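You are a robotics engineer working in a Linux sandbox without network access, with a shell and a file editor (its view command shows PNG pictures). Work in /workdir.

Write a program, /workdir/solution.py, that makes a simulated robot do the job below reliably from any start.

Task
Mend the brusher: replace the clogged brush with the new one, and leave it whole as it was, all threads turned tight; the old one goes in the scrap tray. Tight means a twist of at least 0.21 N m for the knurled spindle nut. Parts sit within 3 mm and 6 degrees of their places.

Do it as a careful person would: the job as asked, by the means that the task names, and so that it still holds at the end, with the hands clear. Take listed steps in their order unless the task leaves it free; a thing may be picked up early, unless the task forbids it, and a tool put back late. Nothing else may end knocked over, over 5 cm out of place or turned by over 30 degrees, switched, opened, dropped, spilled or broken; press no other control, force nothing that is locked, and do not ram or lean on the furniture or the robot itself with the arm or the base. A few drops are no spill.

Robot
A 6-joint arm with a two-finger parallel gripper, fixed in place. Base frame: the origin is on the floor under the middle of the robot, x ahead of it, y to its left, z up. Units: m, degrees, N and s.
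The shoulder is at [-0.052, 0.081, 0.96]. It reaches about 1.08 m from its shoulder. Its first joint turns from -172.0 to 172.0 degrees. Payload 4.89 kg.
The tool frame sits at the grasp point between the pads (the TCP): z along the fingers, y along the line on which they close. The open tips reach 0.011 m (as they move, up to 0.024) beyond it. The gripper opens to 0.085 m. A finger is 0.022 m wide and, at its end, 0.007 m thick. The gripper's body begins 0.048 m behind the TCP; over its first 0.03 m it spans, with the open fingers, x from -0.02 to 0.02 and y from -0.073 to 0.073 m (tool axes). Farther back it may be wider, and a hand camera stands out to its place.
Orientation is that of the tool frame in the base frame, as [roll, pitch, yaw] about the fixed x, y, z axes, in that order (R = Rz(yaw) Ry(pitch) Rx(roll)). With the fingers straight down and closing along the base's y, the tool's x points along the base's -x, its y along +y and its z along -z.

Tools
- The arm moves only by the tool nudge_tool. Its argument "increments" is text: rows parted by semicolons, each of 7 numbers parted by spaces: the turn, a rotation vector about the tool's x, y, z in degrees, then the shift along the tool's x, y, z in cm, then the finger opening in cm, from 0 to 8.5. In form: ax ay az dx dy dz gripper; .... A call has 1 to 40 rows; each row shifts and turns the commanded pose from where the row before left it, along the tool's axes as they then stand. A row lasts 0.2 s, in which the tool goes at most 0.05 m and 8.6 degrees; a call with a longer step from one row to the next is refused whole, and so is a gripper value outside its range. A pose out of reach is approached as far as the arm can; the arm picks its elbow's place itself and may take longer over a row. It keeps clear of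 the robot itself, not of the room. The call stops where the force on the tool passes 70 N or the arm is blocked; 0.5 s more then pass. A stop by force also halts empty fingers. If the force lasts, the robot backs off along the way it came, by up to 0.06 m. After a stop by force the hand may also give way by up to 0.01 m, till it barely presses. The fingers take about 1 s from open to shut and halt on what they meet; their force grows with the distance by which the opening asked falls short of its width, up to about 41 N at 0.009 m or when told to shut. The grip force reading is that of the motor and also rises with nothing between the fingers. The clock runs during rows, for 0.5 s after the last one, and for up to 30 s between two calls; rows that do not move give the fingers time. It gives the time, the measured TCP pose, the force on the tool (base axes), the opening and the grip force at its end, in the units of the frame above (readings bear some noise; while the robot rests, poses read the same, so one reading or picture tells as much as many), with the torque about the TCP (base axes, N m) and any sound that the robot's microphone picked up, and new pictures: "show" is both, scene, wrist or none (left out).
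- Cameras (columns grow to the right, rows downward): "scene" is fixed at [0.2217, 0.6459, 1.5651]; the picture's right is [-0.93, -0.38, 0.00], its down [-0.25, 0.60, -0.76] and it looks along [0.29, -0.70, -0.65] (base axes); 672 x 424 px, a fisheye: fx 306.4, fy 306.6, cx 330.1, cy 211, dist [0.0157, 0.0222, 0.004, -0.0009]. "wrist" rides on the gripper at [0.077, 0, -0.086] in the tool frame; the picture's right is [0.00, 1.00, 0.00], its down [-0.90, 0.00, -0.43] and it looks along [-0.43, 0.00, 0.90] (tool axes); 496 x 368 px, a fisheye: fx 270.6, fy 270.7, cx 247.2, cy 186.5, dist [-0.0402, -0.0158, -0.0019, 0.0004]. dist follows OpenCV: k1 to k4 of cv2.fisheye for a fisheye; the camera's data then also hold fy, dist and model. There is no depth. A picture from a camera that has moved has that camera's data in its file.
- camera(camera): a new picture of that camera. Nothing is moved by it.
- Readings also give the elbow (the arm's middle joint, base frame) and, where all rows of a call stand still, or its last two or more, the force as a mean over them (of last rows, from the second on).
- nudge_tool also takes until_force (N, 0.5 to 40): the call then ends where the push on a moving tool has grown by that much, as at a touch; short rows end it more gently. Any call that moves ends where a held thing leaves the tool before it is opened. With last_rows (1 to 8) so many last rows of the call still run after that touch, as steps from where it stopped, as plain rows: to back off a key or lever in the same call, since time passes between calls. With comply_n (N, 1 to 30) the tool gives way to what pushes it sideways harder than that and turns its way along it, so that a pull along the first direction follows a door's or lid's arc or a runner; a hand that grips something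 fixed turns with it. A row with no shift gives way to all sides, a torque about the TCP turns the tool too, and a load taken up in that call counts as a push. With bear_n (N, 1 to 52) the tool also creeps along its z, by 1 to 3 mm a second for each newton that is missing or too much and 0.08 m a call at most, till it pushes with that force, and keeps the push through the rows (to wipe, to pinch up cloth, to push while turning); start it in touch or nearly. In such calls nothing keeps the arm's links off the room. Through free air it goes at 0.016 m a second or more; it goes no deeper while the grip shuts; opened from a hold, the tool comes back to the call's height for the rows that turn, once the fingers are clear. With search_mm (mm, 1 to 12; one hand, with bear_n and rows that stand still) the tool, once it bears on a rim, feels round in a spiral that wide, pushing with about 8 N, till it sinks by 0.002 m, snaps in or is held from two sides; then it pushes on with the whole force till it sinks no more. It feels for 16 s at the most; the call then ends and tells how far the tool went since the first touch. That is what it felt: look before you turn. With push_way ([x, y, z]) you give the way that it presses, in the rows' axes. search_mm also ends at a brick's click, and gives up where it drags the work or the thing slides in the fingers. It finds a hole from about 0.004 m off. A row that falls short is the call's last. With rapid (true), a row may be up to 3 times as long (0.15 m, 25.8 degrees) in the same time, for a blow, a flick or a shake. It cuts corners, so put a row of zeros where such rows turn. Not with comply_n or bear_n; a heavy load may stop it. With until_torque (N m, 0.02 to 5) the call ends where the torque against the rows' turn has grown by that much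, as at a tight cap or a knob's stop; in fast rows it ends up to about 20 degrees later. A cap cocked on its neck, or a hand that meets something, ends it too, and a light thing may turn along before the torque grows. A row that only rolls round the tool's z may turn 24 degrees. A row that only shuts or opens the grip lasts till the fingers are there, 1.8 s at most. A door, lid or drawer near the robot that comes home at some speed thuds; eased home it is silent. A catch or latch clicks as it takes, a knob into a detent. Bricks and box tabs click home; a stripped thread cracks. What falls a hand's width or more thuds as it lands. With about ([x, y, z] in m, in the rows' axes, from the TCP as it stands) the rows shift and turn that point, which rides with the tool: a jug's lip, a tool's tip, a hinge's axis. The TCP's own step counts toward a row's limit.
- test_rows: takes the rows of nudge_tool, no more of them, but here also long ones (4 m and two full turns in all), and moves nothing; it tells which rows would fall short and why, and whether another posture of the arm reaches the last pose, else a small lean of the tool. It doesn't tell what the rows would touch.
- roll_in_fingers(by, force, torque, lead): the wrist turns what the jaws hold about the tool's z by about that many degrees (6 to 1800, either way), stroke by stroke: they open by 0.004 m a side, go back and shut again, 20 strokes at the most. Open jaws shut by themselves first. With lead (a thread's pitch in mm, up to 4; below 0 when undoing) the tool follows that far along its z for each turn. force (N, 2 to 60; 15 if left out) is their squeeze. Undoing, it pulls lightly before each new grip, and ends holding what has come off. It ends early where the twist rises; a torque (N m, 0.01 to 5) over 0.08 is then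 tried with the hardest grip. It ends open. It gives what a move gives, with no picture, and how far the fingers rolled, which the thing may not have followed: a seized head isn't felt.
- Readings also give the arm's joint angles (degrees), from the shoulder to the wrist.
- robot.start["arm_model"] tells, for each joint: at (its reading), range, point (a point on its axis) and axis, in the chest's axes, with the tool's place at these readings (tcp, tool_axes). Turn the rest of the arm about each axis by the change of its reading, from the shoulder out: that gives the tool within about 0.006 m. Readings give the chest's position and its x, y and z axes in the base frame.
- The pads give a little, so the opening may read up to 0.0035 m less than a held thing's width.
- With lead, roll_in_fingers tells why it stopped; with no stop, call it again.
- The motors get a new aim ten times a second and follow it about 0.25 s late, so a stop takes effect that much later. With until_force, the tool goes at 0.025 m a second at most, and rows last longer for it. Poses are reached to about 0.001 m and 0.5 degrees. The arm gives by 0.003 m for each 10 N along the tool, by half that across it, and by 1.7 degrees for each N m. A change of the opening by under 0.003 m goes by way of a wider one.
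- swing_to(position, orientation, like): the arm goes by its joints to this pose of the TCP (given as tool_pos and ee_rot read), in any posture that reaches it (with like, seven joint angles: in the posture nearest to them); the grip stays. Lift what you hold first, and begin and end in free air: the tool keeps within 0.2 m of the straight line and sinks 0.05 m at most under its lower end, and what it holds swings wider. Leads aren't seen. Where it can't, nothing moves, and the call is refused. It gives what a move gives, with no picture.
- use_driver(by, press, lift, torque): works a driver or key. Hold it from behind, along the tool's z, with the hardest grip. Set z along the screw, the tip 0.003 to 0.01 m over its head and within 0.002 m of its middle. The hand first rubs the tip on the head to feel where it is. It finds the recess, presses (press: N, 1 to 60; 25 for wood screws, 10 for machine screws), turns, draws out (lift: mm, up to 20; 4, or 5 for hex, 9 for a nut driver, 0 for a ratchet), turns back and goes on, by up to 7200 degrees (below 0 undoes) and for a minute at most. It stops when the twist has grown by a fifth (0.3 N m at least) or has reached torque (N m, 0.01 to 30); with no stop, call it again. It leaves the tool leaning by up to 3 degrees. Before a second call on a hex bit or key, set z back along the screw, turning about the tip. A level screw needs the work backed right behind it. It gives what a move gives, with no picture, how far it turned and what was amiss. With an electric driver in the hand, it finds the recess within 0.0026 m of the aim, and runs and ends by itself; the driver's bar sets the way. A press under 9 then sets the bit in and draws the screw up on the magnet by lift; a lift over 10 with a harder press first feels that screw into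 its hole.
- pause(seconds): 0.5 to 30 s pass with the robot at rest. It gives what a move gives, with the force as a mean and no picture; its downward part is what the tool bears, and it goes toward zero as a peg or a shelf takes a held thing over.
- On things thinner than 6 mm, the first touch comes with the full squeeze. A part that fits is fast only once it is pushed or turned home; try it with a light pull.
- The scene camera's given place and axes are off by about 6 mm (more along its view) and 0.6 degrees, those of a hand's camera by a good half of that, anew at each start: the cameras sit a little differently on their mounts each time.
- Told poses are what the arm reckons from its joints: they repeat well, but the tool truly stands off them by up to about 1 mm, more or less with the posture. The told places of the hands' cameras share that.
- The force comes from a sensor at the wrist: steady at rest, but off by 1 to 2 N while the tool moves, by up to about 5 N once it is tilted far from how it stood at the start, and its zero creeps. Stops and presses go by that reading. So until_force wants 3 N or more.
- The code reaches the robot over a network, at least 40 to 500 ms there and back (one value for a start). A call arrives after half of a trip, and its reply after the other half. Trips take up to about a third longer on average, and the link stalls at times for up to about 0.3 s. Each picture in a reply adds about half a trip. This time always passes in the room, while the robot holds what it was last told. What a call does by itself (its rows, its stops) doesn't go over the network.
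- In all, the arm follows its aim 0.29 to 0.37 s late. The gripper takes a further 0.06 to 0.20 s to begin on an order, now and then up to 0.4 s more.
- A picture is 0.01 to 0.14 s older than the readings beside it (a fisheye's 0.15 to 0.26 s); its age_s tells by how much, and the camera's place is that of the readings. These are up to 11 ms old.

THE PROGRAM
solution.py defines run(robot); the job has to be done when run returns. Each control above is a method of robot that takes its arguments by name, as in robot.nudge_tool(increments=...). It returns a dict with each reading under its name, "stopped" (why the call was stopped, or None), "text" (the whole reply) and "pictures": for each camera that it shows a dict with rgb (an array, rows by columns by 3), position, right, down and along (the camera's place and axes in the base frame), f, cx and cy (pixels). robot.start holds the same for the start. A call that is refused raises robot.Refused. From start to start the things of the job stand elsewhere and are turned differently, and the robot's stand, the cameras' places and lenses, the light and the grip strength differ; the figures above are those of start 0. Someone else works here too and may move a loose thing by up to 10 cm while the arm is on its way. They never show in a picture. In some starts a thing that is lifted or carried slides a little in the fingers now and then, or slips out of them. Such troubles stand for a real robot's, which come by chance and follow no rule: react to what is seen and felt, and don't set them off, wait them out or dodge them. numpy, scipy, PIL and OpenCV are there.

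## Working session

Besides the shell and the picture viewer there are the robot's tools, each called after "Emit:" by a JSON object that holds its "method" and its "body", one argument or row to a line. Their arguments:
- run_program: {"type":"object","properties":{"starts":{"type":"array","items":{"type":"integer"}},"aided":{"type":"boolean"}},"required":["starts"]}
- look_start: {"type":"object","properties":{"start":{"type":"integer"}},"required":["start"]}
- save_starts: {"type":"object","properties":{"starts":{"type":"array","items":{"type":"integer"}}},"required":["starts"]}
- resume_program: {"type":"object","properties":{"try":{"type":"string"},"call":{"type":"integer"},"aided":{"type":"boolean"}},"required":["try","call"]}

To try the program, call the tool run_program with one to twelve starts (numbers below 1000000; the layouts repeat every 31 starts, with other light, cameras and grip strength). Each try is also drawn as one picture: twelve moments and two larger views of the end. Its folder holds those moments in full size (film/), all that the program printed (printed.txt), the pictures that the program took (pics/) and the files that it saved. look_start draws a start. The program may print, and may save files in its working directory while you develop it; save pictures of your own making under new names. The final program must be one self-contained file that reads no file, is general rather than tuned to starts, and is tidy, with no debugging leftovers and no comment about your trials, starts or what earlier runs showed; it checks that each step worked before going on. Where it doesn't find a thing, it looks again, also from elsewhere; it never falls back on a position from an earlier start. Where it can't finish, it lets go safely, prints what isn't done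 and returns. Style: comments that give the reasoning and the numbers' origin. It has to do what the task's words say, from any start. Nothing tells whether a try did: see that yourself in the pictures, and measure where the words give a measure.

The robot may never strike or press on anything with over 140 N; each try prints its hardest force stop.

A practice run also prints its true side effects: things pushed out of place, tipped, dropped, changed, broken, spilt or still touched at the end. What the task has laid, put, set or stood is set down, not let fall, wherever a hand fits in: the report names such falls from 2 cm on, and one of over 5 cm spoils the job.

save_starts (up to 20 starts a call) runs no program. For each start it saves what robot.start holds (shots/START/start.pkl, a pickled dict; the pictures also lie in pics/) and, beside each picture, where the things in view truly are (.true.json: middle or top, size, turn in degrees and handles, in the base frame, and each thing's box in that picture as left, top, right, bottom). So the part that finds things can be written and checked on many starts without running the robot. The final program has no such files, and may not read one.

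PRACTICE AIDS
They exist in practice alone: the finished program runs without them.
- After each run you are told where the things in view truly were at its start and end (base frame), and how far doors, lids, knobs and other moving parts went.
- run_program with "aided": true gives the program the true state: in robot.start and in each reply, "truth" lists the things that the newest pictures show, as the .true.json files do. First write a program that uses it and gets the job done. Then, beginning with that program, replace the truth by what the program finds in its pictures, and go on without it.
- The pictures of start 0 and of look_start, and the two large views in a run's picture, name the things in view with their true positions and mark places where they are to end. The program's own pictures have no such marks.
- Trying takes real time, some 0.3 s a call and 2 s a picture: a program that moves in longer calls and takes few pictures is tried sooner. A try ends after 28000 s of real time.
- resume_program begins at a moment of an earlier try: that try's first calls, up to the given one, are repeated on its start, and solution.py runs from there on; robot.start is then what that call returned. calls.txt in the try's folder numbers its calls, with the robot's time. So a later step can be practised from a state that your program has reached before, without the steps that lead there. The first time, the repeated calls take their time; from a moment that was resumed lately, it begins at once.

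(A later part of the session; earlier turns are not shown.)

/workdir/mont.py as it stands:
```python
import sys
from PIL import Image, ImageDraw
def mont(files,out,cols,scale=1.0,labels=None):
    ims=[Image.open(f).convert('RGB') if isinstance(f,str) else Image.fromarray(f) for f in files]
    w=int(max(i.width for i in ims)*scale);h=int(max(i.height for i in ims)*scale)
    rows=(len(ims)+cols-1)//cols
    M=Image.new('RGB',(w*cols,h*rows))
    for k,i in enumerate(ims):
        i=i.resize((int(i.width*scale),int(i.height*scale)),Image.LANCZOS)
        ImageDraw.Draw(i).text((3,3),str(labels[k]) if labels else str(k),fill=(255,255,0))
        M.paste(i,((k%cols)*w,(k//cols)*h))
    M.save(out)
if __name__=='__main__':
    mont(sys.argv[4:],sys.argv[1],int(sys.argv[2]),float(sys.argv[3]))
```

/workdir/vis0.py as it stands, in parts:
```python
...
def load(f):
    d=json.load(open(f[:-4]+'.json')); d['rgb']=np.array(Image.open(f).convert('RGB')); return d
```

View /workdir/tmp/w2.png

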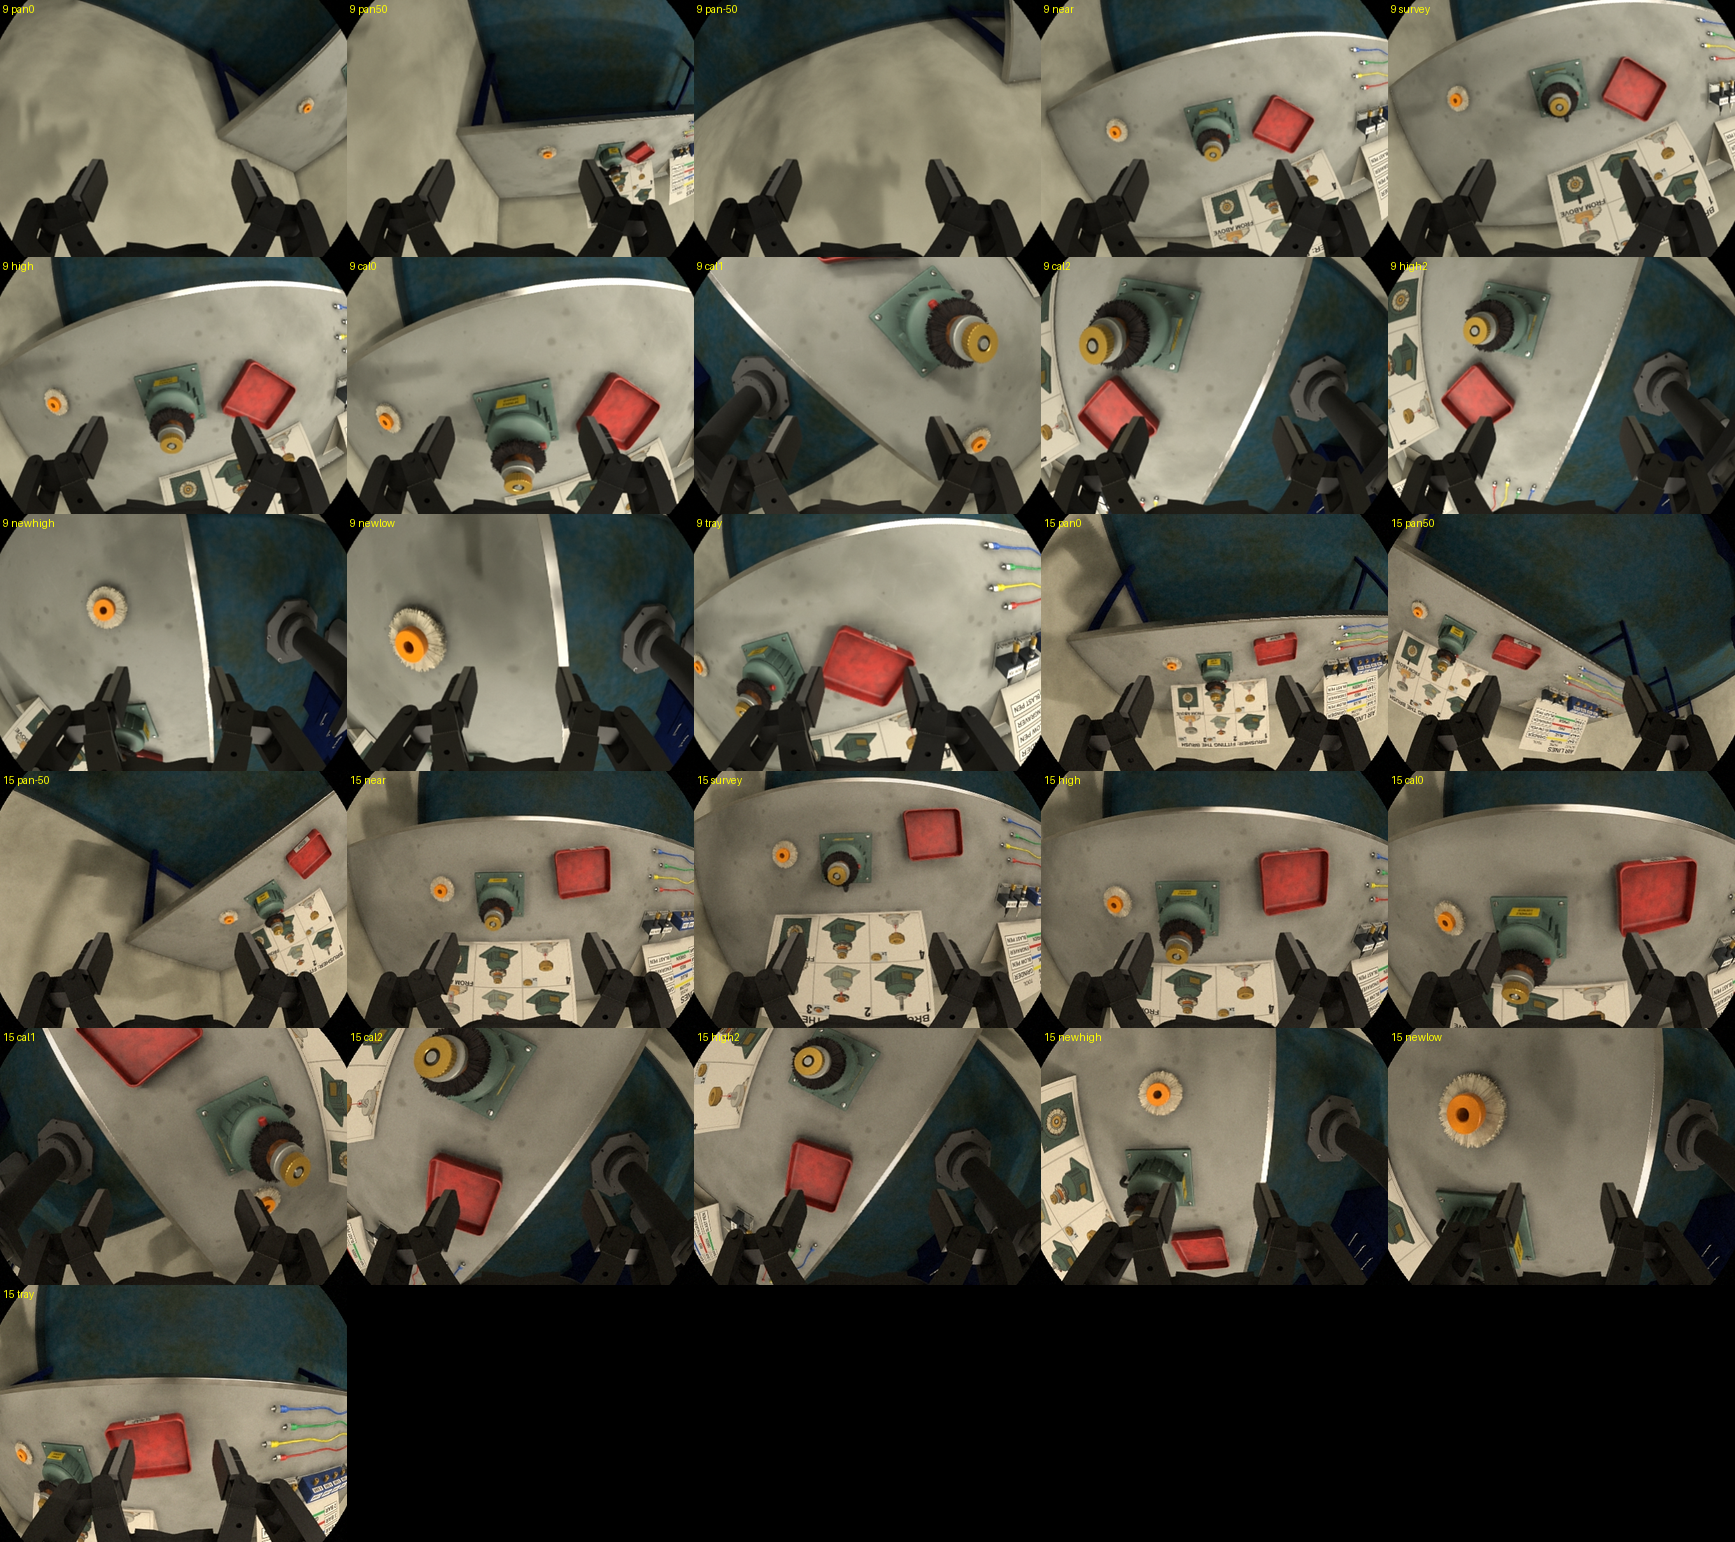

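```bash
cd /workdir && mkdir -p src && cat > src/vision.py <<'E'
import cv2
import numpy as np
from scipy.optimize import least_squares
from scipy.spatial.transform import Rotation

UP = np.array([0.0, 0.0, 1.0])
NUT_OVER_BENCH = 0.143


def ramp(x, zero, one):
    return np.clip((x - zero) / (one - zero), 0.0, 1.0)


def circle(angles):
    return np.stack([np.cos(angles), np.sin(angles), np.zeros_like(angles)], -1)


def box_corners(xs, ys, zs):
    return np.array([[x, y, z] for x in xs for y in ys for z in zs])


class View:
    def __init__(self, picture, tool=None, gap=0.085):
        self.told_place = np.array(picture["position"], float)
        u, _, vt = np.linalg.svd(np.array([picture[k] for k in ("right", "down", "along")], float))
        self.told_axes = u @ vt
        self.place, self.axes = self.told_place, self.told_axes
        self.focal = np.array([picture["f"], picture.get("fy", picture["f"])], float)
        self.centre = np.array([picture["cx"], picture["cy"]], float)
        self.lens = np.array([1.0, *picture["dist"]])[::-1]
        rgb = picture["rgb"].astype(np.float32)
        self.clear = np.ones(rgb.shape[:2], np.float32)
        if tool is not None:
            self._mask_hand(*tool, gap)
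        pixels = rgb[::3, ::3][self.clear[::3, ::3] > 0]
        light = pixels.mean(1)
        plain = (light >= np.percentile(light, 60)) & (np.ptp(pixels, axis=1) < 0.3 * light)
        self.rgb = rgb / np.median(pixels[plain] if plain.sum() > 50 else pixels, axis=0).clip(1)
        self.colours = self._classify(cv2.GaussianBlur(self.rgb, (0, 0), 0.8))

    def _mask_hand(self, tcp, axes, gap):
        boxes = [box_corners((-0.035, 0.035), (-0.04, 0.04), (-0.07, -0.048))]
        tip = 0.025 - 0.012 * ramp(gap, 0.045, 0.085)
        for side in (-1, 1):
            boxes.append(box_corners((-0.012, 0.012), (side * gap / 2, side * (gap / 2 + 0.015)), (-0.03, tip)))
            boxes.append(np.vstack([box_corners((-0.02, 0.02), (side * gap / 2, side * (gap / 2 + 0.03)), (tip - 0.04,)),
                                    box_corners((-0.02, 0.02), (side * 0.025, side * 0.075), (-0.065,))]))
        for box in boxes:
            outline = cv2.convexHull(self.project(tcp + box @ axes.T).astype(np.int32))
            cv2.fillConvexPoly(self.clear, outline, 0.0)

    @staticmethod
    def _classify(rgb):
        light = rgb.mean(2)
        r, g, b = np.moveaxis(rgb / (3 * light[..., None] + 0.03), 2, 0)
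        yellowish = ramp(r - b, 0.07, 0.13) * ramp(g - b, 0.04, 0.09) * ramp(light, 0.2, 0.35)
        plain = ramp(np.maximum(abs(r - g), abs(g - b)), 0.06, 0.035)
        return {
            "brass": yellowish * ramp(r - g, 0.16, 0.12),
            "orange": yellowish * ramp(r - g, 0.07, 0.11),
            "red": ramp(r - g, 0.08, 0.14) * ramp(g - b, 0.08, 0.04) * ramp(light, 0.1, 0.2),
            "green": ramp(g - r, 0.015, 0.04) * ramp(b - g, 0.04, 0.015) * ramp(light, 0.1, 0.2) * ramp(light, 0.95, 0.75),
            "dark": ramp(light, 0.42, 0.28) * ramp(g - r, 0.06, 0.03),
            "grey": plain * ramp(light, 0.35, 0.5),
        }

    def correct(self, mount):
        self.place = self.told_place + mount[:3] @ self.told_axes
        self.axes = Rotation.from_rotvec(mount[3:]).as_matrix() @ self.told_axes

    def project(self, points):
        q = (points - self.place) @ self.axes.T
        off_axis = np.hypot(q[..., 0], q[..., 1]) + 1e-12
        angle = np.minimum(np.arctan2(off_axis, q[..., 2]), 1.5)
        return q[..., :2] * (angle * np.polyval(self.lens, angle ** 2) / off_axis)[..., None] * self.focal + self.centre

    def ray(self, pixel):
        v = (np.asarray(pixel, float) - self.centre) / self.focal
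        bent = angle = np.hypot(*v) + 1e-12
        for _ in range(8):
            angle = bent / np.polyval(self.lens, angle ** 2)
        return np.array([*(v / bent * np.sin(angle)), np.cos(angle)]) @ self.axes

    def sample(self, image, points, smooth=cv2.INTER_LINEAR):
        uv = self.project(points).astype(np.float32)
        flat = uv.reshape(-1, uv.shape[-2], 2)
        out = cv2.remap(image, flat[..., 0], flat[..., 1], smooth)
        return out.reshape(points.shape[:-1] + image.shape[2:])

    def share(self, colour, points):
        """Share of the visible points (last but one axis) that have this colour; 0 if under 40 % are visible."""
        seen = self.sample(self.clear, points)
        hits = (self.sample(self.colours[colour], points) * seen).sum(-1)
        return hits / np.maximum(seen.sum(-1), 0.4 * seen.shape[-1])


def peaks(score, least, apart, most):
    top = (score >= cv2.dilate(score, np.ones((apart, apart), np.uint8))) & (score > least)
    rows, cols = np.nonzero(top)
    order = np.argsort(-score[rows, cols])[:most]
    return list(zip(rows[order], cols[order]))


BRUSHER_LOOKS = (("brass", 0.011, 0.0, 180), ("dark", 0.028, 0.039, 100), ("dark", 0.034, 0.043, 70),
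                 ("green", 0.047, 0.085, 100), ("green", 0.058, 0.135, 100), ("grey", 0.095, 0.143, 100))


def brusher_score(view, tops):
    facing = np.arctan2(view.place[1] - tops[:, 1], view.place[0] - tops[:, 0])
    score = np.ones(len(tops))
    for colour, radius, depth, spread in BRUSHER_LOOKS:
        ring = circle(facing[:, None] + np.radians(np.linspace(-spread, spread, 15)))
        score *= view.share(colour, tops[:, None] + radius * ring - depth * UP)
    return score


def spot_brusher(view):
    brass = cv2.GaussianBlur(view.colours["brass"] * view.clear, (0, 0), 4)
    best = (0.0, None)
    for row, col in peaks(brass, 0.15, 7, 80):
        way = view.ray((col, row))
        if way[2] < -0.2:
            tops = view.place + np.geomspace(0.15, 1.5, 70)[:, None] * way
            score = np.convolve(brusher_score(view, tops), np.ones(3) / 3, "same")
            if score.max() > best[0]:
                best = (score.max(), (score ** 3) @ tops / (score ** 3).sum())
    return best
E
cat > tmp/t1.py <<'E'
import pickle,json,sys,numpy as np,time
sys.path[:0]=['/workdir','/workdir/src']
from vision import *
from mont import mont
def tool(r): return np.array(r['tool_pos']),Rotation.from_euler('xyz',r['ee_rot'],degrees=True).as_matrix()
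def nut(i):
    for c in ('wrist','scene'):
        for t in json.load(open(f'shots/{i}/pics/000_{c}.true.json'))['things']:
            if t['name'] in('knurled spindle nut','clogged brush','clamp flange'): return np.array([*t['centre'][:2],0.883])
ims=[]
for i in range(31):
    s=pickle.load(open(f'shots/{i}/start.pkl','rb')); n=nut(i)
    o=f'{i:2d} '
    for c in ('wrist','scene'):
        v=View(s['pictures'][c],tool(s) if c=='wrist' else None)
        t=time.time(); sc,p=spot_brusher(v)
        o+=f'{c} {sc:.3f} '+(str(np.round((p-n)*1000)) if p is not None and n is not None else '-').ljust(22)+(f' true {brusher_score(v,n[None])[0]:.3f}' if n is not None else '')+'   '
        if c=='wrist' and i in(0,5,18,26): ims.append((np.clip(v.rgb*160,0,255)*0.7+70*(1-v.clear[...,None])*np.array([1,0,1])).astype(np.uint8))
    print(o)
mont(ims,'tmp/m.png',2,1.3)
for i in (1,2,4,5,6,8,9,10,13,15,18,21):
    log,T=pickle.load(open(f'runs/011_start{i}/data.pkl','rb')); n=np.array([*T['knurled spindle nut']['centre'][:2],0.883])
    o=f'{i:2d} '
    for tag,p,r in log:
        if tag in('pan0','pan50','pan-50','near','survey'):
            v=View(p,tool(r)); sc,q=spot_brusher(v)
            o+=f'{tag} {sc:.2f} '+(str(np.round((q-n)*1000).astype(int)) if q is not None else '-').ljust(17)
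    print(o)
E
python3 tmp/t1.py
```

```text
 0 wrist 0.000 [-537.  168.  250.]    true 0.000   scene 0.881 [  64.  -37. -107.]    true 0.271   
 1 wrist 0.621 [ 34.  52. -46.]       true 0.717   scene 0.000 [328. 162. -22.]       true 0.000   
 2 wrist 0.000 [-250. -230.  210.]    true 0.000   scene 0.192 [ 45. 104. -69.]       true 0.006   
 3 wrist 0.000 [-528.  198.  164.]    true 0.000   scene 0.000 [ 630.   14. -371.]    true 0.000   
 4 wrist 0.618 [ 24.  63. -51.]       true 0.436   scene 0.000 -                      true 0.000   
 5 wrist 0.000 [-257.  -97.  196.]    true 0.000   scene 0.165 [  98.  -11. -151.]    true 0.004   
 6 wrist 0.000 -                      true 0.000   scene 0.692 [  61.  -31. -129.]    true 0.027   
 7 wrist 0.498 [ 19.  53. -53.]       true 0.708   scene 0.444 [ 79. 121. -78.]       true 0.244   
 8 wrist 0.000 [-602.  227.  212.]    true 0.000   scene 0.353 [ 8.  1. 49.]          true 0.000   
 9 wrist 0.000 -                      true 0.000   scene 0.570 [  78. -106.  -78.]    true 0.122   
10 wrist 0.000 [-600.  157.  219.]    true 0.000   scene 0.252 [4. 6. 7.]             true 0.008   
11 wrist 0.501 [ 43.  87. -77.]       true 0.027   scene 0.712 [  96.  -27. -121.]    true 0.148   
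12 wrist 0.000 [-652.  211.  181.]    true 0.000   scene 0.624 [ 37. -17. -94.]       true 0.203   
13 wrist 0.000 [-386.  -49.  250.]    true 0.000   scene 0.706 [  57.   -5. -104.]    true 0.012   
14 wrist 0.000 -                      true 0.000   scene 0.667 [ 58.  72. -87.]       true 0.000   
15 wrist 0.000 [-420.  -69.  128.]    true 0.000   scene 0.208 [ 45.  97. -37.]       true 0.001   
16 wrist 0.000 [-557.  114.  197.]    true 0.000   scene 0.853 [  37.  -42. -113.]    true 0.056   
17 wrist 0.477 [ 18.  77. -71.]       true 0.436   scene 0.835 [ 15.  -6. -72.]       true 0.721   
18 wrist 0.294 [ 102.  111. -144.]    true 0.000   scene 0.724 [ 59. 109. -73.]       true 0.161   
19 wrist 0.578 [ 22.  44. -53.]       true 0.299   scene 0.510 [ 37.  80. -60.]       true 0.232   
20 wrist 0.447 [ 41.  80. -44.]       true 0.400   scene 0.154 [ 8.  7. -1.]          true 0.055   
21 wrist 0.000 [-360. -110.  201.]    true 0.000   scene 0.671 [ 85. 100. -52.]       true 0.005   
22 wrist 0.000 [-637.  223.  188.]    true 0.000   scene 0.634 [ 56.  98. -71.]       true 0.017   
23 wrist 0.484 [ 48.  47. -69.]       true 0.612   scene 0.000 [216. 108.  -4.]       true 0.000   
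24 wrist 0.000 [-547.  167.  166.]    true 0.000   scene 0.532 [ 50.  72. -30.]       true 0.017   
25 wrist 0.551 [ 33.  67. -63.]       true 0.237   scene 0.549 [ 41.  71. -56.]       true 0.337   
26 wrist 0.000 [ 131. -103. -297.]    true 0.000   scene 0.451 [ 68. 115. -84.]       true 0.016   
27 wrist 0.000 [-514.  138.  230.]    true 0.000   scene 0.541 [ 127.  -25. -145.]    true 0.032   
28 wrist 0.479 [  55.   28. -108.]    true 0.000   scene 0.848 [ 43. -37. -88.]       true 0.018   
29 wrist 0.653 [ 36.  66. -68.]       true 0.034   scene 0.708 [ 73.  69. -46.]       true 0.001   
30 wrist 0.000 [-516.  156.  161.]    true 0.000   scene 0.789 [ 88. -18. -76.]       true 0.025   
 1 pan0 0.82 [ 19  27 -20]    pan50 0.51 [ 42  59 -44]    pan-50 0.00 -                near 0.40 [ 40  17 -92]    survey 0.24 [3 4 6]          
 2 pan0 0.72 [ 53  45 -46]    pan50 0.74 [ 38  50 -41]    pan-50 0.62 [ 55  27 -51]    near 0.37 [ 47  24 -94]    survey 0.35 [11 10 -3]       
 4 pan0 0.00 [ -59 -243  144] pan50 0.00 [-112 -207  147] pan-50 0.00 -                near 0.46 [ 37  21 -93]    survey 0.35 [ 4  8 -3]       
 5 pan0 0.73 [ 52  23 -60]    pan50 0.63 [ 45  34 -70]    pan-50 0.75 [ 56   7 -58]    near 0.33 [ 41  24 -98]    survey 0.30 [ 5 12 -4]       
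 6 pan0 0.86 [ 57  29 -41]    pan50 0.77 [ 46  36 -39]    pan-50 0.74 [ 50  19 -37]    near 0.47 [ 42  22 -93]    survey 0.21 [2 8 6]          
 8 pan0 0.00 [-205   39  131] pan50 0.00 [-474  137  192] pan-50 0.75 [ 68 -10 -44]    near 0.45 [ 39  20 -94]    survey 0.09 [ 9 -5 25]       
 9 pan0 0.00 [-425 -240  125] pan50 0.06 [ 91  66 -52]    pan-50 0.00 -                near 0.41 [ 40 -17 -91]    survey 0.23 [ 17 -19 -93]    
10 pan0 0.43 [ 81   9 -49]    pan50 0.00 [-506   39  218] pan-50 0.45 [ 98  -7 -64]    near 0.39 [ 46  14 -96]    survey 0.13 [4 3 7]          
13 pan0 0.81 [ 31  28 -44]    pan50 0.71 [ 34  40 -61]    pan-50 0.64 [ 44  26 -53]    near 0.45 [ 33  25 -91]    survey 0.08 [ 2 -2 16]       
15 pan0 0.75 [ 47  41 -33]    pan50 0.77 [ 38  43 -32]    pan-50 0.80 [ 58  39 -39]    near 0.48 [ 42  26 -97]    survey 0.41 [  25   10 -113] 
18 pan0 0.62 [ 40  38 -52]    pan50 0.64 [ 28  29 -38]    pan-50 0.60 [ 41  32 -57]    near 0.42 [ 37  14 -99]    survey 0.04 [ 6 -6 20]       
21 pan0 0.75 [ 52  31 -53]    pan50 0.82 [ 63  61 -69]    pan-50 0.65 [ 43  19 -53]    near 0.46 [ 46  12 -94]    survey 0.30 [   8    1 -126] 
```

View /workdir/tmp/m.png

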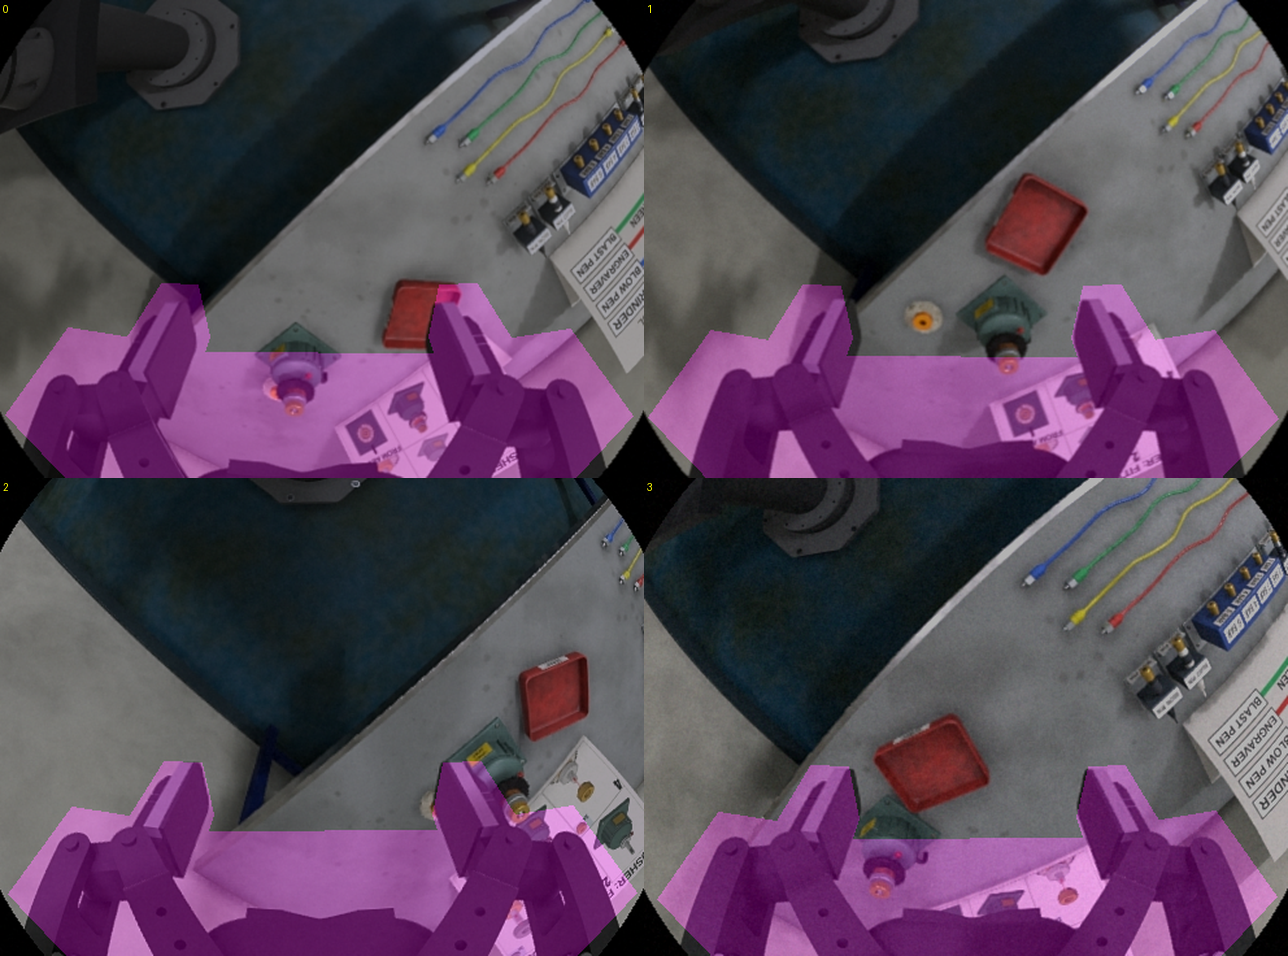

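```bash
cd /workdir && python3 - <<'E'
import re
s=open('src/vision.py').read()
a=s.index("        boxes = [box_corners((-0.035"); b=s.index("        for box in boxes:")
s=s[:a]+'''        boxes = [box_corners((-0.035, 0.035), (-0.04, 0.04), (-0.09, -0.078))]
        tip = 0.025 - 0.012 * ramp(gap, 0.045, 0.085)
        for side in (-1, 1):
            inner = gap / 2 - 0.003
            boxes.append(box_corners((-0.012, 0.012), (side * inner, side * (inner + 0.014)), (tip - 0.045, tip)))
            boxes.append(np.vstack([box_corners((-0.02, 0.02), (side * (inner + 0.003), side * (inner + 0.028)), (tip - 0.052,)),
                                    box_corners((-0.02, 0.02), (side * 0.015, side * 0.075), (-0.08,))]))
'''+s[b:]
open('src/vision.py','w').write(s)
E
cat > tmp/t2.py <<'E'
import pickle,json,sys,numpy as np,time
sys.path[:0]=['/workdir','/workdir/src']
from vision import *
from mont import mont
def tool(r): return np.array(r['tool_pos']),Rotation.from_euler('xyz',r['ee_rot'],degrees=True).as_matrix()
ims=[]
for i in (1,8,13):
    log,T=pickle.load(open(f'runs/011_start{i}/data.pkl','rb')); n=np.array([*T['knurled spindle nut']['centre'][:2],0.883])
    for tag,p,r in log:
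        if tag in('pan0','near','survey','cal0'):
            v=View(p,tool(r)); im=(np.clip(v.rgb*200,0,255)*0.8+50*(1-v.clear[...,None])*np.array([1,0,1])).astype(np.uint8)
            c=v.project(n-0.06*UP).astype(int); k=4 
            im=cv2.resize(im,None,fx=k,fy=k,interpolation=cv2.INTER_CUBIC)
            f=np.arctan2(v.place[1]-n[1],v.place[0]-n[0])
            for colour,radius,depth,spread in BRUSHER_LOOKS:
                for u in v.project(n+radius*circle(f+np.radians(np.linspace(-spread,spread,15)))-depth*UP):
                    val=v.colours[colour][int(np.clip(u[1]+.5,0,367)),int(np.clip(u[0]+.5,0,495))]
                    cv2.circle(im,tuple(((u+.5)*k).astype(int).tolist()),3,(int(255*(1-val)),int(255*val),0),-1)
            w=60 if tag=='pan0' else 80 if tag!='cal0' else 130
            im=np.pad(im,((600,600),(600,600),(0,0)))[600+(c[1]-w)*k:600+(c[1]+w)*k,600+(c[0]-w)*k:600+(c[0]+w)*k]
            ims.append(cv2.resize(im,(480,480),interpolation=cv2.INTER_AREA))
mont(ims,'tmp/m.png',4,1)
E
python3 tmp/t2.py
```

```text
(no output)
```

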